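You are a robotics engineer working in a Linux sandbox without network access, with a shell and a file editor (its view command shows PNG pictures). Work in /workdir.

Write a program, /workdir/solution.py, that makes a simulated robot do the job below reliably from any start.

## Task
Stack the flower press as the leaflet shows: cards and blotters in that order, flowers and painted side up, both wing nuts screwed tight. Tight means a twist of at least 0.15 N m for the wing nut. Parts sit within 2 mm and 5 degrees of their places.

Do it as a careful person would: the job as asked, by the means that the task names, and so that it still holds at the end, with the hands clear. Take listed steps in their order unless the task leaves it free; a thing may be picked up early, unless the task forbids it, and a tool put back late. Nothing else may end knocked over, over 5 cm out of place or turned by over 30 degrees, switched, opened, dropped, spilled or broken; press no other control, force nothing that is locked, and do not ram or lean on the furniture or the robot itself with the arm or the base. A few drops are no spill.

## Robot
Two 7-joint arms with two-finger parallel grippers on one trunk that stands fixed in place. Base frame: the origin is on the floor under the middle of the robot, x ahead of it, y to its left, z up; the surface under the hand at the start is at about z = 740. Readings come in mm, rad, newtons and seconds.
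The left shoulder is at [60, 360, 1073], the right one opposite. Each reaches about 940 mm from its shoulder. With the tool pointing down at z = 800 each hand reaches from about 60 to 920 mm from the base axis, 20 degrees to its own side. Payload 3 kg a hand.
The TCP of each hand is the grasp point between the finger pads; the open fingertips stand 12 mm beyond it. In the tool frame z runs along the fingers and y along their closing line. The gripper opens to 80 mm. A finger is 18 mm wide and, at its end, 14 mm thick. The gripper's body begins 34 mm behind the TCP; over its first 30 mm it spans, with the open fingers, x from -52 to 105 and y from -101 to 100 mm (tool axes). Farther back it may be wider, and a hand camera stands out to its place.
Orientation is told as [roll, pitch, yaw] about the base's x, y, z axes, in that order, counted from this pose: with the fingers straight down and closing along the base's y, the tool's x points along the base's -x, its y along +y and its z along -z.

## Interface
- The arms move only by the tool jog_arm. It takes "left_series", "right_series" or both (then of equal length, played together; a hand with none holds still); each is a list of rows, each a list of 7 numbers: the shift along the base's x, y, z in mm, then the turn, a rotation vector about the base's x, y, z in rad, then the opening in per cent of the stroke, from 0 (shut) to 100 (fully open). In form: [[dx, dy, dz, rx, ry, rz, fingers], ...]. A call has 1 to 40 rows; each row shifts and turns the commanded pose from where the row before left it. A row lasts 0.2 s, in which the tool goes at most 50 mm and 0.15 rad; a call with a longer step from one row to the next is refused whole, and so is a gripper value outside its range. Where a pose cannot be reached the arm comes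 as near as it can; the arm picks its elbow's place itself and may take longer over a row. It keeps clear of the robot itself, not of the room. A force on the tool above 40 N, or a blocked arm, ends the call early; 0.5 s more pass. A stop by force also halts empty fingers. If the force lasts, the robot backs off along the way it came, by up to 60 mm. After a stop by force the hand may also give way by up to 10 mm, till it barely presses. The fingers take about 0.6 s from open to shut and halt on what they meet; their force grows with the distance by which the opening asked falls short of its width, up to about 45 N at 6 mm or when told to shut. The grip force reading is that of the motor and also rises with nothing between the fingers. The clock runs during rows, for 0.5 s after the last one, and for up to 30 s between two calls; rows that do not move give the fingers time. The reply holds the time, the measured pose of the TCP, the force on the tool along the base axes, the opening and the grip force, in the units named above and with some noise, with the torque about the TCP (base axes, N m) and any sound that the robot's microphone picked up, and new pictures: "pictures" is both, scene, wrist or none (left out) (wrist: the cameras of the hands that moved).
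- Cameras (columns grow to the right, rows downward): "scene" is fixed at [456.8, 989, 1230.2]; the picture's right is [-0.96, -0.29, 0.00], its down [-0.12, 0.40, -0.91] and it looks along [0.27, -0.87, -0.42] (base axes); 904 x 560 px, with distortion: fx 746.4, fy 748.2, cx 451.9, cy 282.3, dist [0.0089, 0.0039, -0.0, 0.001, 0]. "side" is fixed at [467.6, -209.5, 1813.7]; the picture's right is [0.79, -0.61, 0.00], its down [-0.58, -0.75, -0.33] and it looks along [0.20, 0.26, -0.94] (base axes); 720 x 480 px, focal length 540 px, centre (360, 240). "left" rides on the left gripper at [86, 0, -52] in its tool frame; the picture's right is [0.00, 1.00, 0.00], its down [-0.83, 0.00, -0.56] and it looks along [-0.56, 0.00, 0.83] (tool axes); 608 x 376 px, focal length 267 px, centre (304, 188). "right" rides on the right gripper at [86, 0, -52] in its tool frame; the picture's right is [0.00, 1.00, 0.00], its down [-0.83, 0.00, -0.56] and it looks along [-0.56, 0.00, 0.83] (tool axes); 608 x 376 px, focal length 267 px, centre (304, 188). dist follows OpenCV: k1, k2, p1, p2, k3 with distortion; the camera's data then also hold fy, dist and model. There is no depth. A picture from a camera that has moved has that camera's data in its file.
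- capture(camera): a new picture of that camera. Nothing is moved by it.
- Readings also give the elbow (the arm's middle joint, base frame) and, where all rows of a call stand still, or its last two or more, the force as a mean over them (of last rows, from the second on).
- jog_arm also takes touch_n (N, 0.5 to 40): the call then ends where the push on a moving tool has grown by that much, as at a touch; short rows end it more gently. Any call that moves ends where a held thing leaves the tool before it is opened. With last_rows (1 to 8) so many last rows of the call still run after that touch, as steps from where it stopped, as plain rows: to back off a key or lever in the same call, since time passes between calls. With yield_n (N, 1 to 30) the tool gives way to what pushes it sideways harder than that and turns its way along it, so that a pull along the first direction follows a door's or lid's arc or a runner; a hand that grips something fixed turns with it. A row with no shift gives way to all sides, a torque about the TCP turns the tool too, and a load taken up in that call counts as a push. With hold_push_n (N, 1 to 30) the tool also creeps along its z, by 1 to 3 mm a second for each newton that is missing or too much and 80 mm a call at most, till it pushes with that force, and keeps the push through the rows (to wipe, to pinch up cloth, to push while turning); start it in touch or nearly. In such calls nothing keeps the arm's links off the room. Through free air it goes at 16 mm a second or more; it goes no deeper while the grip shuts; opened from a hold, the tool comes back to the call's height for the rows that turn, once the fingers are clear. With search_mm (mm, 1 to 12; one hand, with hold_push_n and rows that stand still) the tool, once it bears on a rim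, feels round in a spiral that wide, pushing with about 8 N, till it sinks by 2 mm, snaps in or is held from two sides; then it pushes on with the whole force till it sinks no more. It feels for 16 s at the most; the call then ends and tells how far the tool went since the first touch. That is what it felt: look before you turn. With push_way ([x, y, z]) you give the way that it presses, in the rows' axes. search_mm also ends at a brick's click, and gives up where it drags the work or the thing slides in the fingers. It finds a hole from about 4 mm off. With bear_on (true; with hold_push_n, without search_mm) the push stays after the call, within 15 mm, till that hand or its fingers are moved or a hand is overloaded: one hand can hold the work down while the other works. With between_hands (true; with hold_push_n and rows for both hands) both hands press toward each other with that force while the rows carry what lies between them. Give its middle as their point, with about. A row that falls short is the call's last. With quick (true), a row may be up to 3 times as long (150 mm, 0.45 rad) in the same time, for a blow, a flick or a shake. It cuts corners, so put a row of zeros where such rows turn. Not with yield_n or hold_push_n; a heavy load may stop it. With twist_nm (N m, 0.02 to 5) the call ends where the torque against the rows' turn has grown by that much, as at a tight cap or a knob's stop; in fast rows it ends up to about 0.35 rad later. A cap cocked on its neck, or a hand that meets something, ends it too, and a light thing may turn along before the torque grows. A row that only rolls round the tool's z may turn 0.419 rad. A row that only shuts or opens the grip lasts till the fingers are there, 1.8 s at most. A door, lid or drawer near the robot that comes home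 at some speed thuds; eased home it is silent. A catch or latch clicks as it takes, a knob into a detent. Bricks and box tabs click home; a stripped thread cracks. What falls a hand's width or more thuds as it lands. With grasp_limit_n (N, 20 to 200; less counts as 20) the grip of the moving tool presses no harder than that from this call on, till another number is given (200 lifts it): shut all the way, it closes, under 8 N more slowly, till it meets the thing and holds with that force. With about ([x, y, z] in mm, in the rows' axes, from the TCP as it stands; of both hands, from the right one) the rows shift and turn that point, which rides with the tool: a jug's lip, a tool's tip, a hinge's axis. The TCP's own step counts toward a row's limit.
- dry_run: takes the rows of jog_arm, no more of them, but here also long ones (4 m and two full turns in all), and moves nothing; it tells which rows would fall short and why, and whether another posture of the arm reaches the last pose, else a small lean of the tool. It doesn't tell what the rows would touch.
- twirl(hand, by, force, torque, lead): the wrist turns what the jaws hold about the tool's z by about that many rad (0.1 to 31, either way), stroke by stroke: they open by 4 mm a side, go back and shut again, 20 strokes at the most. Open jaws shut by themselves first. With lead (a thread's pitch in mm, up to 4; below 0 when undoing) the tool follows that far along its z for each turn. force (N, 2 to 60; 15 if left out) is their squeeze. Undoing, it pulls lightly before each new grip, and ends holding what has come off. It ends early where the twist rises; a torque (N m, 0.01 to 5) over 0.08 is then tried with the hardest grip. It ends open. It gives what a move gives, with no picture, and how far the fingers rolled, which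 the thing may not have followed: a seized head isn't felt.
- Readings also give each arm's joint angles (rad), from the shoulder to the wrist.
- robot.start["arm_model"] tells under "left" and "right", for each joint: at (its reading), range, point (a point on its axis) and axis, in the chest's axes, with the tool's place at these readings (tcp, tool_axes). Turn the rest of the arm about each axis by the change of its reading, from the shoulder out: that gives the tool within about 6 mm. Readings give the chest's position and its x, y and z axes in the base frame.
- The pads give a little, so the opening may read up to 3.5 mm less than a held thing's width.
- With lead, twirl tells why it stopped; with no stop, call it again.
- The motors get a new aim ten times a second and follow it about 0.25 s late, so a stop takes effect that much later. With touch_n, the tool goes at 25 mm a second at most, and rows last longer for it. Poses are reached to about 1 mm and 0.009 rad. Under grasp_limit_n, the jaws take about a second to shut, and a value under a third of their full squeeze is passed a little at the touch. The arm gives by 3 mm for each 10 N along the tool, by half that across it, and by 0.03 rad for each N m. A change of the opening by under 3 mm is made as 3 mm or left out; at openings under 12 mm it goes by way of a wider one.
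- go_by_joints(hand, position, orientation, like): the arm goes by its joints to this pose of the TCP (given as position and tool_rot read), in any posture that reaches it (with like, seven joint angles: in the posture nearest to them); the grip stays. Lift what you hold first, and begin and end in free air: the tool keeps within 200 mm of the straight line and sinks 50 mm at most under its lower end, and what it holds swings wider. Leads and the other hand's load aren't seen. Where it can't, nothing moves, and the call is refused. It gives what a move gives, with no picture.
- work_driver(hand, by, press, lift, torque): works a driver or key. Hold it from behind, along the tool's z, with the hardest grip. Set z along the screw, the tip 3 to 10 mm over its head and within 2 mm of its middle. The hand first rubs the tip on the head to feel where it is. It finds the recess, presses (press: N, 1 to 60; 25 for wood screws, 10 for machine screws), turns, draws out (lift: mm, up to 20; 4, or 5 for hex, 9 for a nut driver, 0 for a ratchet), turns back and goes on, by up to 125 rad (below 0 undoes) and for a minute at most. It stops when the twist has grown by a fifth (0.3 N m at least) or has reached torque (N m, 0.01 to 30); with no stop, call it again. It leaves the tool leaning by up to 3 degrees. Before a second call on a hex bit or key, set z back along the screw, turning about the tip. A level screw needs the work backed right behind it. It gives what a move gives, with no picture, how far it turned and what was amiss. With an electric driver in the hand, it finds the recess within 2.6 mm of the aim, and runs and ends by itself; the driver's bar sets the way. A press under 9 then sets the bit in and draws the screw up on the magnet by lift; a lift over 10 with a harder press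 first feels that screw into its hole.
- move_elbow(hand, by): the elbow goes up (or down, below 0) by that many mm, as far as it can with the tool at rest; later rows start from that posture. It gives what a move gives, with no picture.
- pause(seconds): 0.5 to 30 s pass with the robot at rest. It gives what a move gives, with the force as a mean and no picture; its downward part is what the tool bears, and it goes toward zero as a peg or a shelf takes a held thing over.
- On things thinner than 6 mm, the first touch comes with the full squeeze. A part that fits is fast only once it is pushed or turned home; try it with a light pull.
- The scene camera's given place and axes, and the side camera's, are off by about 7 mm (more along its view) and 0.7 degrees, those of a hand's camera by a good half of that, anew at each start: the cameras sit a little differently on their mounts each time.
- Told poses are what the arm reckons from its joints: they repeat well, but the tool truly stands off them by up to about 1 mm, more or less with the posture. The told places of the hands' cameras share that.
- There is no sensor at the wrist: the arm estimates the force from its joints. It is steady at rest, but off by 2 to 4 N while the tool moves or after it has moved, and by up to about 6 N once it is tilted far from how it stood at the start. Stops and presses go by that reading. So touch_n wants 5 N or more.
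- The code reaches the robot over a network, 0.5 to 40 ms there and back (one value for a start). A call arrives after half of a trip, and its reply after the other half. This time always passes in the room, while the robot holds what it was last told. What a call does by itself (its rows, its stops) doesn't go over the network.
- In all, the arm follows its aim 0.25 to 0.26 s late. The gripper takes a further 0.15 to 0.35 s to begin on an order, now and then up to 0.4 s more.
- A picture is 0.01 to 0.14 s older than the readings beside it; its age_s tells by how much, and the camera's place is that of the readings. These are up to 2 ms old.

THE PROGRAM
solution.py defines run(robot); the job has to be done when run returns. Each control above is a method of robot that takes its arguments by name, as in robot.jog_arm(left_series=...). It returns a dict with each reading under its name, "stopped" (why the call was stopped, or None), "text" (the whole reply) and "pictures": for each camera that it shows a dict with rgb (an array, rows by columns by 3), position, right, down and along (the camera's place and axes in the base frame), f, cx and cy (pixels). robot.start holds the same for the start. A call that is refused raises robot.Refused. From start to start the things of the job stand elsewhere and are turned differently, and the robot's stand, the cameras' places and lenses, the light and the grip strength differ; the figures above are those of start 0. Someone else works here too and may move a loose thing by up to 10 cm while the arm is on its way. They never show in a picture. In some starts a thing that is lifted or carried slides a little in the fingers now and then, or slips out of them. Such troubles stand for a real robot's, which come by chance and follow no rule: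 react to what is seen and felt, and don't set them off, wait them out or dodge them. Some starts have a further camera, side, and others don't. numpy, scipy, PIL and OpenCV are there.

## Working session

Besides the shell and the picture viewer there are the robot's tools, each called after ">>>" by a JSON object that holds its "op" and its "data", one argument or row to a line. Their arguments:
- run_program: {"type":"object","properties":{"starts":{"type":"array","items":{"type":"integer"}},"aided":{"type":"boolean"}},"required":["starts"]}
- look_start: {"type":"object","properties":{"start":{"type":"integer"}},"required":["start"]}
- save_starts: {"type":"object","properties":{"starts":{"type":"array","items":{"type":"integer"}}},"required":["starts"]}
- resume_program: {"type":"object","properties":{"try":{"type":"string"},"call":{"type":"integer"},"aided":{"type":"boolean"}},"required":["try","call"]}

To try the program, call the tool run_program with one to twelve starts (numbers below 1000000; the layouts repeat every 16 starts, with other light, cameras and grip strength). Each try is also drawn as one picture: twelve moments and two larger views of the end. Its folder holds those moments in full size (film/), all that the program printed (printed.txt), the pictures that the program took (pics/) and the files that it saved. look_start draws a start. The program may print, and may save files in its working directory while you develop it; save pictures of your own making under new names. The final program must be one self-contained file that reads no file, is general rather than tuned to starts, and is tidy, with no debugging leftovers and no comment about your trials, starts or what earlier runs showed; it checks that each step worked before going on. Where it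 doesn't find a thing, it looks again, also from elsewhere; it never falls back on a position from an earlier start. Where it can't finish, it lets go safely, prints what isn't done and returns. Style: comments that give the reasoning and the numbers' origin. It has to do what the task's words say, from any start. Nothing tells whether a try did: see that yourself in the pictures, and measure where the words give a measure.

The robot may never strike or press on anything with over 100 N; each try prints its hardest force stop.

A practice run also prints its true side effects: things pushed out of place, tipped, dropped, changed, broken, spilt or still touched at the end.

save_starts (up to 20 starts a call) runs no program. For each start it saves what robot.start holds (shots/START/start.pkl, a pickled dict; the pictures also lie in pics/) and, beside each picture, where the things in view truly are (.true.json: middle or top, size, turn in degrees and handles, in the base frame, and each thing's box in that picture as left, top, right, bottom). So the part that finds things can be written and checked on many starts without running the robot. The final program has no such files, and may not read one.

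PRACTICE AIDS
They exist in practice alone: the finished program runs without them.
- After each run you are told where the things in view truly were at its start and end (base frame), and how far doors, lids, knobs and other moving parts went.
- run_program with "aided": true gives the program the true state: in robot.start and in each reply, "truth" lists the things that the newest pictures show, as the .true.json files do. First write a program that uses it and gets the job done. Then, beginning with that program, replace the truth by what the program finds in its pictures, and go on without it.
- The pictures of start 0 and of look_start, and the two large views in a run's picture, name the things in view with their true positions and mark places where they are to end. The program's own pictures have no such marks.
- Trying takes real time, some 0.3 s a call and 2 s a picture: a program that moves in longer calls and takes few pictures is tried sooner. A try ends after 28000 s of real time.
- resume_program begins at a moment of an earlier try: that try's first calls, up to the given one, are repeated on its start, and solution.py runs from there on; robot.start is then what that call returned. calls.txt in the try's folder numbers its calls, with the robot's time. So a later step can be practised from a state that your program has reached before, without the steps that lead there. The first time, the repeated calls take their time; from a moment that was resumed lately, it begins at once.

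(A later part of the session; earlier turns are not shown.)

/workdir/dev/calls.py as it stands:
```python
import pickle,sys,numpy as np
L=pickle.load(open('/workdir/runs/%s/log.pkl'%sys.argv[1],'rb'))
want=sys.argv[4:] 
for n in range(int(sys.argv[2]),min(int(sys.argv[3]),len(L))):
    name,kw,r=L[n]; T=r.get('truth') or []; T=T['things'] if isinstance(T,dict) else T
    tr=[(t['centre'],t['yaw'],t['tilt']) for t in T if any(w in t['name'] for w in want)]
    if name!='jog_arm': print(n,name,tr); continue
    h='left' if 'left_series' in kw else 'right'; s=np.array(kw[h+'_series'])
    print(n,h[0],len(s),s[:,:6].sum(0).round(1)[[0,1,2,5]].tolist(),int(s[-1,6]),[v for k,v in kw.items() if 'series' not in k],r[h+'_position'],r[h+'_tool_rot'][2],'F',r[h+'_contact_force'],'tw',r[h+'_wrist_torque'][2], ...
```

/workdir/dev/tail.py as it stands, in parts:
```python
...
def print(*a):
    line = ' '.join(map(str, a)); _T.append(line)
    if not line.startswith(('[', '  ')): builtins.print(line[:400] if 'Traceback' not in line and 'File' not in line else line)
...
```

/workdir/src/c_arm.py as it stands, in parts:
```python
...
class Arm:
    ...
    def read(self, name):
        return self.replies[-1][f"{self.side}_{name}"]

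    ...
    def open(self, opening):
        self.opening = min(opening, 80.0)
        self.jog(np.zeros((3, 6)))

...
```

```bash
cd /workdir && cat dev/x1.py | head -40; grep "turn_nut\|nut_on_bolt" runs/041_start108/trace.txt | cut -c1-120 | tail -38; grep -n STEP runs/041_start108/trace.txt | tail -3; tail -3 runs/041_start108/calls.txt | cut -c1-200
```

```text
def _tr(r):
    T = r['truth']; T = T['things'] if isinstance(T, dict) else T
    return [(t['name'][-4:], t['centre'][:2], t['yaw']) for t in T if 'base' in t['name'] or 'nut' in t['name']]
def _run(robot):
    S = pickle.loads(_SNAP); j = _restore(robot, S); j.tight = [1, -1]; j.turned = 12.4 * np.pi
    end = 1
    for push in (8, 14, 20, 26):
        arm = j.nearest_arm(j.bolt(end)); j.measure_press(arm)
        nut = j.nut_on_bolt(arm, end)
        print('before', _tr(robot.log[-1][2]), 'rel %.1f' % np.degrees(wrap(yaw_of(nut) - yaw_of(j.press), np.pi)))
        middle, wings = arm.bearing(nut), yaw_of(nut)
        ahead = (wings - middle + np.radians(70)) % np.pi - np.radians(70)
        hand = pose_at(*nut[:2, 3], j.nut_foot + NUT_GRIP, middle + ahead)
        arm.opening = NUT_OPENING; arm.go(at_height(hand, TRAVEL_Z)); arm.go(hand, 60, within=0.7); arm.grip(200); arm.bear_down(push)
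        arm.jog([(0, 0, 0, 0, 0, -0.06)] * 11, hold_push_n=push)
        print('push', push, 'tw', arm.read('wrist_torque')[2], _tr(robot.log[-1][2]))
        if push == 14:  # friction of the press on the table
            f0 = arm.force; arm.jog([(0, -3, 0, 0, 0, 0)] * 6, hold_push_n=26); f1 = arm.force; print('slide', f0, f1, _tr(robot.log[-1][2]))
            arm.jog([(0, 3, 0, 0, 0, 0)] * 10, hold_push_n=26); print('slide', arm.force, _tr(robot.log[-1][2]))
        arm.open(NUT_OPENING); arm.jog([(0, 0, push * .85, 0, 0, 0)]); arm.rise()
        T = [t for t in _tr(robot.log[-1][2]) if t[0] == 'base'][0]; j.press = facing(pose_at(*T[1], BOLT_TOP, np.radians(T[2])), yaw_of(j.press))
    j.leave()
[313 t449] turn_nut False turned 1.00 [687.5 163.9 811.5] [ 0.3 -1.2 -0.4]
[316 t451] nut_on_bolt (687.3,163.8,791.9 y73.3 t0.0) turned 1.0
[322 t466] turn_nut False turned 2.00 [687.5 163.4 809.7] [ 1.6 -1.   1. ]
[331 t481] turn_nut False turned 3.00 [686.1 163.6 810.5] [ 0.6 -1.2 -0.2]
[338 t494] turn_nut False turned 4.00 [687.2 163.4 810.3] [ 1.2 -1.6 -0.6]
[346 t507] turn_nut False turned 5.00 [687.4 163.5 808.2] [ 0.9 -1.5  0.5]
[353 t520] turn_nut False turned 5.99 [686.9 163.3 808.8] [ 0.4 -2.9  0.2]
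[360 t533] turn_nut False turned 7.00 [687.3 164.2 807.4] [0.4 0.6 0. ]
[366 t545] turn_nut False turned 8.00 [687.7 164.7 807.1] [ 1.  -1.3  0.5]
[373 t558] turn_nut False turned 9.00 [686.7 164.5 806.8] [ 1.  -0.6 -0.5]
[380 t576] turn_nut False turned 9.99 [684.9 165.  810.5] [ 1.2 -0.7 -0.5]
[388 t598] turn_nut False turned 11.00 [684.1 165.1 809.7] [ 1.  -0.9  0.3]
[397 t619] turn_nut False turned 11.99 [684.3 166.5 809.2] [ 1.3 -0.3 -1. ]
[405 t636] turn_nut True turned 12.31 [687.  164.3 802.7] [ 1.7 -0.4  0.4]
[412 t645] turn_nut True turned 12.35 [687.7 163.7 802.6] [ 2.1 -2.4  0.7]
[419 t655] turn_nut True turned 12.37 [687.5 164.1 802.3] [ 1.1 -1.5  0.9]
[425 t663] turn_nut True turned 12.40 [688.4 163.3 802.5] [ 0.1 -1.7  0.4]
[472 t735] turn_nut False turned 1.00 [524.1 171.7 811.8] [ 0.9 -0.8  0.1]
[475 t737] nut_on_bolt (524.1,171.4,791.9 y67.4 t0.0) turned 1.0
[481 t752] turn_nut False turned 2.00 [524.2 172.2 810.6] [ 0.7 -1.6 -0.2]
[487 t764] turn_nut False turned 3.00 [524.1 171.5 810.8] [ 1.8 -1.1 -0.2]
[493 t776] turn_nut False turned 4.00 [524.1 171.2 809.8] [ 1.5 -1.9 -0.5]
[502 t790] turn_nut False turned 4.99 [524.3 171.1 810.9] [ 0.7 -0.7 -0.9]
[509 t803] turn_nut False turned 6.00 [524.1 171.2 809.1] [ 1.  -1.  -0.8]
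[517 t817] turn_nut False turned 7.00 [524.5 171.3 807.9] [ 0.7 -2.4 -0.4]
[525 t830] turn_nut False turned 7.99 [523.9 171.3 807.8] [ 0.5 -2.  -0.6]
[531 t843] turn_nut False turned 8.99 [524.  171.9 807.4] [ 0.7 -1.5 -0.7]
[539 t863] turn_nut False turned 9.99 [520.7 172.8 812.9] [ 0.  -1.6 -0.3]
[545 t872] turn_nut True turned 10.02 [523.7 171.9 804.3] [ 0.8 -2.6 -0.8]
[553 t885] turn_nut False turned 10.18 [520.9 173.2 812.7] [ 1.4 -1.  -0.2]
[561 t902] turn_nut False turned 11.01 [519.9 172.1 812.7] [ 1.8 -0.5  0.2]
[571 t924] turn_nut False turned 12.01 [520.9 172.8 812.7] [ 2.  -1.2 -0.2]
[579 t936] turn_nut True turned 12.06 [524.4 171.1 803.1] [ 0.1 -1.5  0.5]
[586 t945] turn_nut True turned 12.09 [524.1 171.9 803.1] [ 1.1 -1.1  1.6]
[594 t957] turn_nut True turned 12.25 [523.9 170.7 803.1] [ 1.7 -1.7  0.9]
[600 t967] turn_nut True turned 12.40 [525.5 171.4 803.3] [ 1.8 -1.6 -0.5]
46:[212 t321] STEP lay the top board
53:[244 t361] STEP screw a wing nut on
80:[426 t664] STEP screw a wing nut on
600 967.1 s jog_arm
601 968.2 s jog_arm
602 971.7 s jog_arm
```

```bash
cd /workdir && cat > dev/t_tight.py <<'EOF'
import pickle,glob,sys,numpy as np,re
for d in sorted(glob.glob('/workdir/runs/%s*/log.pkl'%sys.argv[1])):
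    L=pickle.load(open(d,'rb')); tr=dict((int(m[1]),float(m[2])) for m in re.finditer(r'\[(\d+) t\d+\] turn_nut \w+ turned (\S+)',open(d.replace('log.pkl','trace.txt')).read()))
    s=d.split('/')[3][4:]+': '; last=0
    for i,(n,kw,r) in enumerate(L):
        if 'twist_nm' in kw:
            h=[k for k in kw if 'series' in k][0].split('_')[0]; tw=lambda k:L[k][2][h+'_wrist_torque'][2]
            t=tr.get(i+1,tr.get(i+2))
            if t<last: s+='\n     '
            last=t
            if r['stopped'] or t>12.1: s+='%.2f%s(%.2f %.2f %.2f) '%(t,'S' if r['stopped'] else '-',tw(i-1),tw(i),tw(i+1))
    print(s)
EOF
python3 dev/t_tight.py 04
```

```text
start100: 12.25S(0.06 0.08 0.07) 12.28S(-0.04 0.07 0.08) 12.32S(-0.01 0.09 0.09) 12.36S(0.10 0.13 0.09) 
     12.28S(0.04 0.06 -0.02) 12.31S(-0.09 -0.02 0.05) 12.36S(-0.01 0.09 0.11) 12.39S(-0.06 -0.04 0.00) 
start101: 12.21S(0.00 -0.03 -0.04) 12.25S(-0.04 0.18 0.16) 12.30S(0.10 0.16 0.15) 12.33S(0.07 0.32 0.22) 
     12.20S(0.07 0.28 0.34) 12.29S(0.05 0.10 0.02) 12.33S(-0.08 0.02 0.01) 12.35S(-0.12 0.07 0.18) 
start102: 12.25S(0.00 0.00 0.09) 12.28S(-0.21 -0.06 -0.09) 12.31S(-0.07 0.11 -0.04) 12.33S(-0.22 -0.04 -0.08) 
     12.30S(0.07 0.06 -0.01) 12.33S(-0.12 -0.08 -0.17) 12.35S(-0.15 -0.12 0.01) 12.38S(-0.01 0.03 0.07) 
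start103: 12.23S(0.15 0.26 0.21) 12.29S(-0.02 0.11 0.05) 12.32S(0.06 0.05 0.09) 12.37S(0.02 0.11 0.10) 
     11.40S(0.02 0.30 0.27) 12.36S(0.10 0.15 0.18) 12.39S(0.09 0.02 0.06) 12.42S(0.08 0.15 0.09) 12.45S(-0.12 0.05 0.02) 
start96: 12.28S(-0.01 0.00 -0.02) 12.31S(-0.05 -0.03 -0.02) 12.33S(-0.07 -0.06 -0.16) 12.35S(-0.19 0.07 -0.10) 
     12.24S(0.03 -0.04 -0.08) 12.28S(-0.02 0.04 -0.07) 12.31S(-0.09 -0.04 0.02) 12.34S(-0.04 -0.10 -0.11) 
start97: 10.31S(-0.18 -0.04 0.02) 12.36S(0.03 0.01 0.05) 12.38S(-0.18 -0.03 -0.04) 12.41S(-0.12 0.17 -0.10) 12.44S(0.01 -0.05 -0.06) 
     8.96S(-0.13 -0.09 -0.05) 10.08S(-0.11 0.05 -0.03) 11.01S(-0.18 -0.01 -0.07) 12.36S(0.04 0.01 -0.02) 12.37S(-0.15 0.04 0.05) 12.42S(0.01 0.02 -0.15) 12.44S(-0.09 0.00 -0.01) 
start98: 12.23S(0.10 0.07 0.00) 12.29S(0.08 0.32 0.15) 12.31S(-0.07 0.08 0.11) 12.34S(0.08 0.01 0.17) 
     12.35S(0.22 0.06 0.15) 12.37S(0.01 0.25 0.18) 12.40S(0.12 0.11 0.27) 12.43S(0.01 0.30 0.28) 
start99: 12.29S(-0.03 0.02 -0.05) 12.33S(-0.10 -0.09 -0.11) 12.43S(0.07 0.10 0.00) 12.46S(-0.11 0.00 -0.01) 
     12.27S(0.07 -0.14 -0.17) 12.30S(-0.17 -0.09 -0.13) 12.36S(0.02 -0.04 -0.03) 12.39S(-0.05 0.01 -0.08) 
start104: 12.25S(0.09 -0.01 -0.07) 12.32S(0.06 0.11 0.06) 12.34S(-0.04 0.13 0.09) 12.37S(-0.04 0.11 0.04) 
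     12.23S(-0.01 -0.06 -0.03) 12.25S(-0.13 -0.09 0.00) 12.28S(-0.24 0.00 -0.11) 12.33S(0.02 0.01 0.00) 
start105: 12.25S(0.08 0.09 0.05) 12.35S(0.06 0.10 0.03) 12.37S(0.01 0.13 0.02) 12.39S(0.03 0.03 0.02) 
     12.19S(-0.12 0.04 0.05) 12.32S(-0.07 0.00 0.01) 12.36S(-0.05 -0.03 -0.11) 12.38S(-0.21 -0.09 -0.01) 
start106: 10.93S(-0.20 -0.06 -0.03) 10.99S(-0.27 -0.20 -0.17) 12.12S(-0.27 -0.02 -0.19) 12.14S(-0.32 -0.07 0.02) 12.23S(-0.28 -0.28 -0.17) 12.36S(-0.19 -0.14 -0.14) 
     9.11S(-0.10 0.11 0.29) 12.19S(0.04 -0.11 0.13) 12.27S(0.01 0.01 0.02) 12.37S(0.14 0.14 0.21) 12.42S(0.06 0.12 0.08) 
start107: 9.02S(-0.11 0.01 0.04) 10.11S(-0.09 0.05 -0.21) 10.15S(-0.11 -0.05 0.00) 12.15S(-0.03 -0.03 0.00) 12.31-(0.23 0.41 0.00) 12.53S(0.31 0.11 -0.02) 12.56S(-0.04 0.16 0.26) 12.58S(-0.03 0.05 0.07) 12.60S(-0.02 0.18 0.07) 
     12.27S(0.08 -0.20 -0.05) 12.33S(-0.03 0.06 0.03) 12.35S(-0.03 -0.08 -0.02) 12.38S(-0.16 -0.04 0.00) 
start108: 12.31S(0.07 0.12 -0.08) 12.35S(0.01 0.06 0.04) 12.37S(-0.03 -0.03 0.09) 12.40S(-0.07 -0.28 -0.11) 
     10.02S(-0.08 0.03 0.04) 12.06S(-0.13 -0.09 -0.18) 12.09S(-0.19 -0.04 -0.05) 12.25S(-0.14 -0.06 -0.06) 12.40S(0.10 0.03 0.08) 
start109: 11.92S(0.07 0.21 0.30) 12.28S(0.19 0.25 0.21) 12.34S(0.15 0.06 0.08) 12.36S(-0.06 0.19 0.19) 12.46S(0.24 0.12 0.12) 
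     11.01S(-0.06 0.00 0.10) 12.04S(-0.10 0.10 0.18) 12.15S(0.11 0.09 0.27) 12.30S(0.15 0.06 0.18) 12.33S(0.01 0.04 0.22) 
start110: 12.09S(0.13 0.21 0.24) 12.14S(0.01 0.16 0.18) 12.29S(-0.03 0.13 0.24) 12.35S(-0.01 0.04 0.08) 
     12.17S(-0.16 0.02 -0.04) 12.27S(-0.10 -0.04 -0.05) 12.30S(-0.17 0.02 -0.04) 12.32S(-0.17 -0.18 -0.25) 
start111: 12.25S(0.11 0.19 0.20) 12.35S(0.09 0.19 0.08) 12.37S(-0.07 0.07 0.05) 12.40S(0.05 0.07 0.06) 
     12.30S(0.06 0.07 0.00) 12.33S(-0.03 0.18 0.15) 12.35S(0.02 -0.04 -0.06) 12.39S(0.07 0.00 0.06) 
```

```bash
cd /workdir && grep "measure_stack\|calib" runs/041_start106/trace.txt | cut -c1-100 | head -24; python3 dev/calls.py 041_start106 92 101 | cut -c1-200;  grep -B3 -A3 "measure_held" runs/041_start110/trace.txt | grep -B4 -A3 -P "^\[\d+ t\d+\] measure_held.*\n" ; grep "measure_held" runs/041_start110/trace.txt
```

```text
[16 t25] calibrate left 1.00 [-84.7  -1.6  50.2]
[28 t43] calibrate right 1.00 [-85.9   5.3  52.2]
[33 t60] measure_stack left base (717.8,77.6,752.0 y-30.5 t0.0)
[35 t61] measure_stack left base (717.5,77.4,752.0 y-30.4 t0.0)
[39 t66] measure_stack left base (717.8,77.3,752.0 y-30.5 t0.0)
[51 t81] measure_stack left base (667.3,77.5,752.0 y-30.5 t0.0)
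[55 t85] measure_stack left base (667.0,77.5,752.0 y-30.6 t0.0)
[76 t112] measure_stack left card (667.6,77.9,756.0 y-30.4 t0.0)
[79 t120] measure_stack right card None
[83 t129] measure_stack right card (667.2,77.7,756.0 y149.4 t0.0)
[111 t166] measure_stack right card (667.5,78.0,756.0 y149.4 t0.0)
[131 t191] measure_stack right pansy blotter (667.6,77.5,759.0 y149.5 t0.0)
[134 t199] measure_stack left pansy blotter (668.0,77.6,758.8 y-30.3 t0.0)
[154 t224] measure_stack left card (667.9,77.7,762.8 y-30.3 t0.0)
[157 t231] measure_stack right card (667.7,77.6,762.8 y149.5 t0.0)
[176 t257] measure_stack right fern blotter (667.6,77.2,765.8 y149.5 t0.0)
[179 t264] measure_stack left fern blotter (668.0,77.6,765.6 y-30.6 t0.0)
[198 t288] measure_stack left card (668.0,78.0,769.6 y-30.4 t0.0)
[201 t295] measure_stack right card (667.8,77.5,769.6 y149.4 t0.0)
[220 t320] measure_stack right daisy blotter (667.8,77.5,772.6 y149.3 t0.0)
[223 t326] measure_stack left daisy blotter (667.9,77.7,772.4 y-30.7 t0.0)
[245 t353] measure_stack left card (667.9,77.7,776.4 y-30.6 t0.0)
[248 t360] measure_stack right card (667.8,77.4,776.4 y149.5 t0.0)
[269 t385] measure_stack right top board (668.0,77.8,786.4 y149.2 t0.0)
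92 r 12 [-49.5, 317.1, 0.0, 0.8] 0 [] [677.0, 71.4, 821.9] 2.611 F [0.3, -0.2, 1.3] tw -0.08 w 53.3  
93 capture []
94 r 3 [0.4, 1.0, -13.7, -0.0] 0 [] [677.9, 72.3, 808.2] 2.611 F [-0.2, 1.8, -1.7] tw -0.09 w 53.3  
95 r 2 [-0.5, 0.1, -0.0, -0.0] 0 [] [677.4, 72.1, 808.3] 2.611 F [1.0, -0.7, -1.0] tw -0.05 w 53.3  
96 r 2 [0.0, 0.3, -0.1, -0.0] 0 [] [677.3, 72.2, 808.3] 2.613 F [-0.4, 0.9, -0.4] tw -0.28 w 53.3  
97 r 2 [0.1, 0.2, -0.1, -0.0] 0 [] [677.3, 73.3, 808.2] 2.602 F [0.3, 1.4, -1.5] tw -0.24 w 53.3  
98 r 8 [0.0, 0.0, -12.0, 0.0] 0 [6.0] [677.3, 72.8, 796.2] 2.602 F [-1.4, 1.4, 1.3] tw -0.15 w 53.3  
99 capture []
100 r 4 [0.0, 0.0, 21.0, 0.0] 0 [] [677.2, 72.6, 817.0] 2.604 F [1.0, 1.7, -1.1] tw -0.34 w 53.3  
[47 t79] measure_held (12.9,-0.1,-3.2 y0.0 t0.3) was (12.9,0.0,-3.2 y0.1 t0.2)
[55 t87] measure_held (12.9,-0.3,-3.2 y0.0 t1.1) was (12.9,-0.1,-3.2 y0.0 t0.3)
[77 t121] measure_held (8.4,0.0,-4.6 y-0.2 t0.4) was (8.5,-0.0,-4.1 y-0.1 t0.3)
[99 t154] measure_held (12.9,-0.1,-3.0 y0.0 t0.3) was (13.2,0.0,-2.9 y0.2 t0.3)
[122 t188] measure_held (7.5,0.1,-3.8 y0.3 t0.2) was (7.5,0.1,-3.8 y0.3 t0.3)
[144 t222] measure_held (13.4,-0.1,-2.3 y0.0 t0.3) was (13.2,-0.0,-2.9 y-0.1 t0.1)
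[166 t256] measure_held (8.0,0.1,-3.8 y0.1 t0.4) was (7.9,0.0,-3.9 y0.0 t0.4)
[189 t290] measure_held (14.1,-0.0,-2.8 y0.0 t0.7) was (13.8,0.0,-2.9 y0.1 t0.2)
[211 t323] measure_held (8.4,0.2,3.3 y-0.0 t0.5) was (8.2,-0.0,2.8 y-0.1 t0.3)
```

```bash
cd /workdir && python3 - <<'EOF'
import pickle,glob,numpy as np
E=[]
for d in sorted(glob.glob('/workdir/runs/04*/log.pkl')):
    L=pickle.load(open(d,'rb')); prev=None
    for i,(n,kw,r) in enumerate(L):
        if n=='jog_arm' and len(kw)==1 and L[i-1][0]=='jog_arm':
            k=list(kw)[0]; s=k.split('_')[0]; rows=np.array(kw[k]); p=L[i-1][2]
            if len(rows)==2 and np.abs(rows[0,:3]).max()<1.6 and rows[0,:3].any():
                tgt=np.array(p[s+'_position'])+rows[0,:3]; e=np.array(r[s+'_position'])-tgt
                dr=np.array(r[s+'_tool_rot'])-p[s+'_tool_rot']; ey=dr[2]-rows[0,5]
                E.append((max(np.linalg.norm(rows[0,:3]),80*np.linalg.norm(rows[0,3:6])),np.linalg.norm(e),80*abs(ey),np.linalg.norm(e[:2])))
E=np.array(E); print(len(E))
for a,b in ((0.3,.45),(.45,.6),(.6,.8),(.8,1.1),(1.1,2)):
    m=(E[:,0]>=a)&(E[:,0]<b); o=np.maximum(E[m,1],E[m,2]); print(a,b,m.sum(),'after pct10/25/50/75/90',np.percentile(o,[10,25,50,75,90]).round(2),'xy',np.percentile(E[m,3],[25,50,75,90]).round(2))
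EOF
```

```text
1491
0.3 0.45 82 after pct10/25/50/75/90 [0.29 0.37 0.52 0.81 1.02] xy [0.22 0.37 0.6  0.86]
0.45 0.6 174 after pct10/25/50/75/90 [0.33 0.44 0.56 0.75 0.97] xy [0.28 0.43 0.61 0.87]
0.6 0.8 401 after pct10/25/50/75/90 [0.33 0.47 0.64 0.8  0.99] xy [0.29 0.45 0.64 0.79]
0.8 1.1 566 after pct10/25/50/75/90 [0.36 0.49 0.67 0.85 1.04] xy [0.36 0.5  0.69 0.87]
1.1 2 253 after pct10/25/50/75/90 [0.4  0.5  0.67 0.84 1.  ] xy [0.36 0.5  0.7  0.86]
```

```bash
cd /workdir && cat build.sh && wc -l src/* && cat src/a_head.py && cat src/c_arm.py
```

```text
#!/bin/sh
# ./build.sh [dev]: joins the parts into solution.py
cd /workdir; cat src/a_head.py src/b_vision.py src/c_arm.py src/d_job.py src/e_nuts.py > solution.py
[ "$1" = dev ] && cat dev/tail.py >> solution.py
python3 -m py_compile solution.py && wc -l solution.py
  138 src/a_head.py
  494 src/b_vision.py
  186 src/c_arm.py
  597 src/d_job.py
  310 src/e_nuts.py
 1725 total
"""Stack the flower press as its leaflet shows and screw both wing nuts tight.

The holes clear the bolts by 0.7 mm, but the hand cameras sit several mm off
their told places.  So each hand first calibrates its camera on a sheet.  From
then on a part is found by its colour, measured by its outline just before it
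is taken, measured again in the hand, and checked once it has been put down.

Units are mm, rad, N and N m.  A pose is a 4 x 4 matrix in the base frame.  A
hand's pose has its origin at the TCP, z up toward the wrist, y along the
closing line and x pointing away from the camera.  A board's pose has its
origin in the middle of the top face and x along the length; a nut's has it
under the flange and x along the wings.
"""
from collections import namedtuple
from functools import cached_property, partial
from itertools import chain, product

import cv2
import numpy as np
from scipy.optimize import least_squares
from scipy.spatial.transform import Rotation

# ------------------------------------------------------------------ the parts
# All sizes were measured on the parts.

Board = namedtuple("Board", "name colour length width thick")
BASE = Board("base", "wood", 200.0, 60.0, 12.0)
CARD = Board("card", "wood", 194.0, 54.0, 4.0)
PANSY = Board("pansy blotter", "pink", 194.0, 54.0, 3.0)
FERN = Board("fern blotter", "yellow", 194.0, 54.0, 3.0)
DAISY = Board("daisy blotter", "blue", 194.0, 54.0, 3.0)
TOP = Board("top board", "green", 200.0, 56.0, 10.0)
ORDER = (CARD, PANSY, CARD, FERN, CARD, DAISY, CARD, TOP)  # leaflet steps 2 to 9

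TABLE = 740.0
RAILS = TABLE + 14.0     # the sheets lie on drying rests of this height
BOLT_X = 82.0            # bolts and holes lie this far from a board's middle
BOLT_R = 3.0
BOLT_TOP = TABLE + 57.0
HOLE_R = 3.72
NUT_HEIGHT = 20.0
# A wing's outline as (distance from the axis, height over the flange's foot).
WING = ((4.6, 4.4), (10.3, 3.5), (15.3, 10.3), (15.9, 15.8), (14.8, 18.7),
        (13.2, 18.6), (9.5, 14.5), (7.5, 11.0))

# The leaflet is 420 mm wide and leans back by 0.675 mm for each mm of height.
# Its bottom row has three green drawings about 38 mm over the table; seen from
# the front in that plane, they lie so far back and to the left of its middle.
LEAFLET_HALF, LEAFLET_LEAN = 210.0, 0.675
DRAWINGS_HEIGHT, DRAWINGS = 38.0, ((43.0, 152.0), (33.0, -47.0), (30.0, -151.0))

# Colours as ranges of log(R/G), log(G/B) and log(G), each less the table's own
# value in the same picture, which takes out the camera's cast and exposure.
COLOURS = {
    "wood": ((0.11, 0.50), (0.20, 1.10), (-1.00, 0.05)),
    "pink": ((0.07, 0.40), (-0.30, 0.04), (-0.90, 0.40)),
    "yellow": ((-0.10, 0.12), (0.10, 0.90), (-0.30, 0.50)),
    "blue": ((-0.55, -0.09), (-0.45, -0.05), (-0.90, 0.40)),
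    "green": ((-0.90, -0.17), (0.12, 1.00), (-1.80, -0.10)),
    "brass": ((0.05, 0.70), (0.80, 4.00), (-1.30, 0.20)),
    "glare": ((0.08, 0.70), (0.20, 4.00), (-1.30, 0.50)),  # brass, also where it mirrors a lamp
    "table": ((-0.08, 0.10), (-0.10, 0.40), (-1.30, 0.40)),
}


class Mishap(Exception):
    """A step went wrong in a way that a fresh look and a new try may mend."""


class Trouble(Exception):
    """A step can't be done; the message says why."""


# ------------------------------------------------------------------- geometry

def pose_at(x=0.0, y=0.0, z=0.0, yaw=0.0, pitch=0.0, roll=0.0):
    pose = np.eye(4)
    pose[:3, :3] = Rotation.from_euler("xyz", [roll, pitch, yaw]).as_matrix()
    pose[:3, 3] = x, y, z
    return pose


def shifted(pose, x=0.0, y=0.0, z=0.0):
    """The pose, shifted along the base frame's axes."""
    return pose_at(x, y, z) @ pose


def at_height(pose, z):
    return shifted(pose, z=z - pose[2, 3])


def level(pose, z=None):
    """The pose without its tilt, and at height z if that is given."""
    return pose_at(*pose[:2, 3], pose[2, 3] if z is None else z, yaw_of(pose))


def yaw_of(pose):
    return np.arctan2(pose[1, 0] - pose[0, 1], pose[0, 0] + pose[1, 1])


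def tilt_of(pose):
    return np.arccos(np.clip(pose[2, 2], -1.0, 1.0))


def wrap(angle, period=2 * np.pi):
    return (angle + period / 2) % period - period / 2


def facing(pose, yaw):
    """Of a two-ended part's two poses, the one whose x is nearer to yaw."""
    if np.cos(yaw_of(pose) - yaw) < 0:
        return pose @ pose_at(yaw=np.pi)
    return pose


def apply(pose, points):
    return np.asarray(points, float) @ pose[:3, :3].T + pose[:3, 3]


def into(pose, points):
    """Points of the base frame, told in the pose's own axes."""
    return (np.asarray(points, float) - pose[:3, 3]) @ pose[:3, :3]


def apart(a, b):
    """The level distance between two poses."""
    return np.linalg.norm(a[:2, 3] - b[:2, 3])


def box(xs, ys, zs):
    return np.array([(x, y, z) for x in xs for y in ys for z in zs], float)


def circle(radius, z, count=24):
    angle = np.arange(count) * 2 * np.pi / count
    return np.c_[radius * np.cos(angle), radius * np.sin(angle), np.full(count, z)]


# ------------------------------------------------------------------- the arms

TIPS = 12.0         # the fingertips stand this far below the TCP
TRAVEL_Z = 835.0    # here they pass 6 mm over a nut that sits on top of a bolt
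ROW_S = 0.2
# By the arm's model, the wrist lies 207 mm behind the TCP and 88 mm off the
# tool's axis, and gets 719 mm from the shoulder at most.  Of that reach of
# 807 mm, some is kept as a bend for steadiness.
WRIST_BACK, WRIST_OFF, REACH = 207.0, 88.0, 790.0
# The hand as boxes (lowest corner, highest corner): its body, its camera and the wrist.
HAND_BOXES = (((-45, -103, 34), (54, 103, 130)), ((-108, -40, 39), (-45, 40, 130)),
              ((-65, -65, 130), (65, 65, 280)))


class Arm:
    """One arm with its hand and camera.  replies[-1] is the robot's latest reply."""

    def __init__(self, robot, replies, side):
        self.robot, self.replies, self.side = robot, replies, side
        self.sign = 1 if side == "left" else -1
        self.shoulder = np.array([60.0, 360.0 * self.sign, 1073.0])
        self.opening = self.width  # as last asked; 0 while gripping
        picture, eye = robot.start["pictures"][side], np.eye(4)
        axes = np.array([picture["right"], picture["down"], picture["along"]]).T
        eye[:3, :3], eye[:3, 3] = Rotation.from_matrix(axes).as_matrix(), picture["position"]
        self.mount = np.linalg.inv(self.pose) @ eye

    def read(self, name):
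        return self.replies[-1][f"{self.side}_{name}"]

    @property
    def pose(self):
        return pose_at(*self.read("position"), *self.read("tool_rot")[::-1])

    @property
    def width(self):
        return self.read("grip_width")

    @property
    def force(self):
        return np.array(self.read("contact_force"))

    # What the arm can do where.

    def bearing(self, pose):
        return np.arctan2(pose[1, 3] - self.shoulder[1], pose[0, 3] - self.shoulder[0])

    def mid_yaw(self, pose):
        """The yaw at which the wrist is in the middle of its range of 2 x 164 degrees."""
        return self.bearing(pose) - self.sign * np.pi / 4

    def handy(self, pose):
        """Of a part's two poses, the one that the wrist takes more easily."""
        return facing(pose, self.mid_yaw(pose))

    def stretch(self, pose):
        """How much of its reach the arm needs for this pose of the hand."""
        x, y, z = into(pose, self.shoulder)
        return np.hypot(np.hypot(x, y) - WRIST_OFF, z - WRIST_BACK) + WRIST_OFF

    def reaches(self, pose, spare=0.0):
        return (self.stretch(pose) + spare <= REACH
                and abs(wrap(yaw_of(pose) - self.mid_yaw(pose))) < np.radians(156))

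    def pulled_in(self, pose):
        """The pose, drawn level toward the shoulder till it is within reach."""
        bearing = self.bearing(pose)
        while self.stretch(pose) > REACH:
            pose = shifted(pose, -5 * np.cos(bearing), -5 * np.sin(bearing))
        return pose

    # Moving.

    def jog(self, rows, **options):
        """Play rows of (shift, turn) with the present opening.  Says why they stopped early."""
        series = [[*map(float, row), min(self.opening / 0.8, 100.0)] for row in rows]
        for first in range(0, len(series), 40):
            reply = self.robot.jog_arm(**{f"{self.side}_series": series[first:first + 40]}, **options)
            self.replies[:] = [reply]
            if reply["stopped"]:
                if "left the tool" in reply["stopped"]:
                    raise Mishap("it slipped out of the fingers")
                return reply["stopped"]
        return None

    def rows_to(self, target, speed, spin=0.7):
        """Straight rows from the measured pose to target, the yaw going by the wrist's middle."""
        ends = []
        for pose in (self.pose, target):
            yaw = self.mid_yaw(pose) + wrap(yaw_of(pose) - self.mid_yaw(pose))
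            lean = Rotation.from_matrix(pose[:3, :3] @ pose_at(yaw=-yaw)[:3, :3]).as_rotvec()
            ends.append(np.r_[pose[:3, 3], lean, yaw])
        way = ends[1] - ends[0]
        turn = np.linalg.norm(way[3:6]) + abs(way[6])
        count = int(max(np.linalg.norm(way[:3]) / speed, turn / spin) / ROW_S) + 1
        path = np.linspace(*ends, count + 1)
        turns = Rotation.from_rotvec(path[:, 3:6]) * Rotation.from_rotvec(path[:, 6:] * (0, 0, 1))
        return np.c_[np.diff(path[:, :3], axis=0), (turns[1:] * turns[:-1].inv()).as_rotvec()]

    def off(self, target):
        """How far the hand is from target; a turn counts as at 80 mm from the TCP."""
        error = np.linalg.inv(self.pose) @ target
        return max(np.linalg.norm(error[:3, 3]), 80 * Rotation.from_matrix(error[:3, :3]).magnitude())

    def go(self, target, speed=220.0, within=3.0):
        """Go through free air and come to rest there.

        An arm may fall short without saying so, and lands about 1 mm off
        anyway, so the readings are checked and the rest is made up.
        """
        for _ in range(4):
            stopped = self.jog(np.r_[self.rows_to(target, speed), np.zeros((1, 6))])
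            if stopped:
                raise Mishap(f"the {self.side} arm was stopped: {stopped}")
            if self.off(target) < within:
                return
            if self.off(target) > 1.5 and np.linalg.norm(self.force) > 9:  # in free air it reads up to 6 N
                raise Mishap(f"the {self.side} hand has met something")
        if self.off(target) > 3.0:
            raise Mishap(f"the {self.side} arm can't get there")

    def roll_back(self, target):
        """Turn counter-clockwise on the spot to target's yaw; a plain roll may go twice as fast."""
        angle = (yaw_of(target) - yaw_of(self.pose) + 1) % (2 * np.pi) - 1
        count = int(abs(angle) / 0.3) + 1
        self.jog([(0, 0, 0, 0, 0, angle / count)] * count)

    def feel(self, target, speed=12.0, force=6.0):
        """Go slowly toward target; says whether something was touched on the way."""
        return bool(self.jog(self.rows_to(target, speed), touch_n=force))

    def bear_down(self, push):
        """Press straight down on what is held.

        The arm gives at its joints, so a push comes with an outward shove of a
        third of it, enough to slide the press.  Drawing the aim back takes
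        that away, by 3 N for each mm.
        """
        idle, bearing = self.force, self.bearing(self.pose)
        shove = -push / 3 * np.array([np.cos(bearing), np.sin(bearing)])
        for _ in range(4):
            self.jog([(*shove / 3 / 3, 0, 0, 0, 0)] * 3 + [(0,) * 6] * 3, hold_push_n=push)
            shove = (self.force - idle)[:2]
            if np.linalg.norm(shove) < 2.5:
                break

    def grip(self, force):
        self.opening = 0.0
        self.jog(np.zeros((3, 6)), grasp_limit_n=force)

    def open(self, opening):
        self.opening = min(opening, 80.0)
        self.jog(np.zeros((3, 6)))

    def rise(self, z=TRAVEL_Z, speed=100.0):
        if self.pose[2, 3] < z - 3:
            self.go(at_height(self.pose, z), speed)

    def look(self):
        return View(self, self.robot.capture(camera=self.side)["pictures"][self.side])


def with_fingers(opening):
    """The hand's boxes and one more round both fingers."""
    return *HAND_BOXES, ((-10, -opening / 2 - 16, -TIPS), (10, opening / 2 + 16, 34))


def hand_points(pose):
    """Points on the underside of the hand's body and camera."""
    return apply(pose, np.concatenate([
        box(np.linspace(low[0], high[0], 5), np.linspace(low[1], high[1], 9), (low[2], low[2] + 30))
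        for low, high in HAND_BOXES]))


def hand_gap(pose, boxes, points):
    """How far the hand's boxes stay from the points; 0 if they meet one."""
    local = into(pose, points)
    return min(np.linalg.norm(local - local.clip(low, high), axis=1).min() for low, high in boxes)


def finger_points(pose, opening):
    """Points under both fingertips, which are 18 mm wide and 14 mm thick."""
    across = opening / 2 + np.array([0, 7, 14])
    return apply(pose, box((-9, 0, 9), np.r_[across, -across], (-TIPS,)))
```

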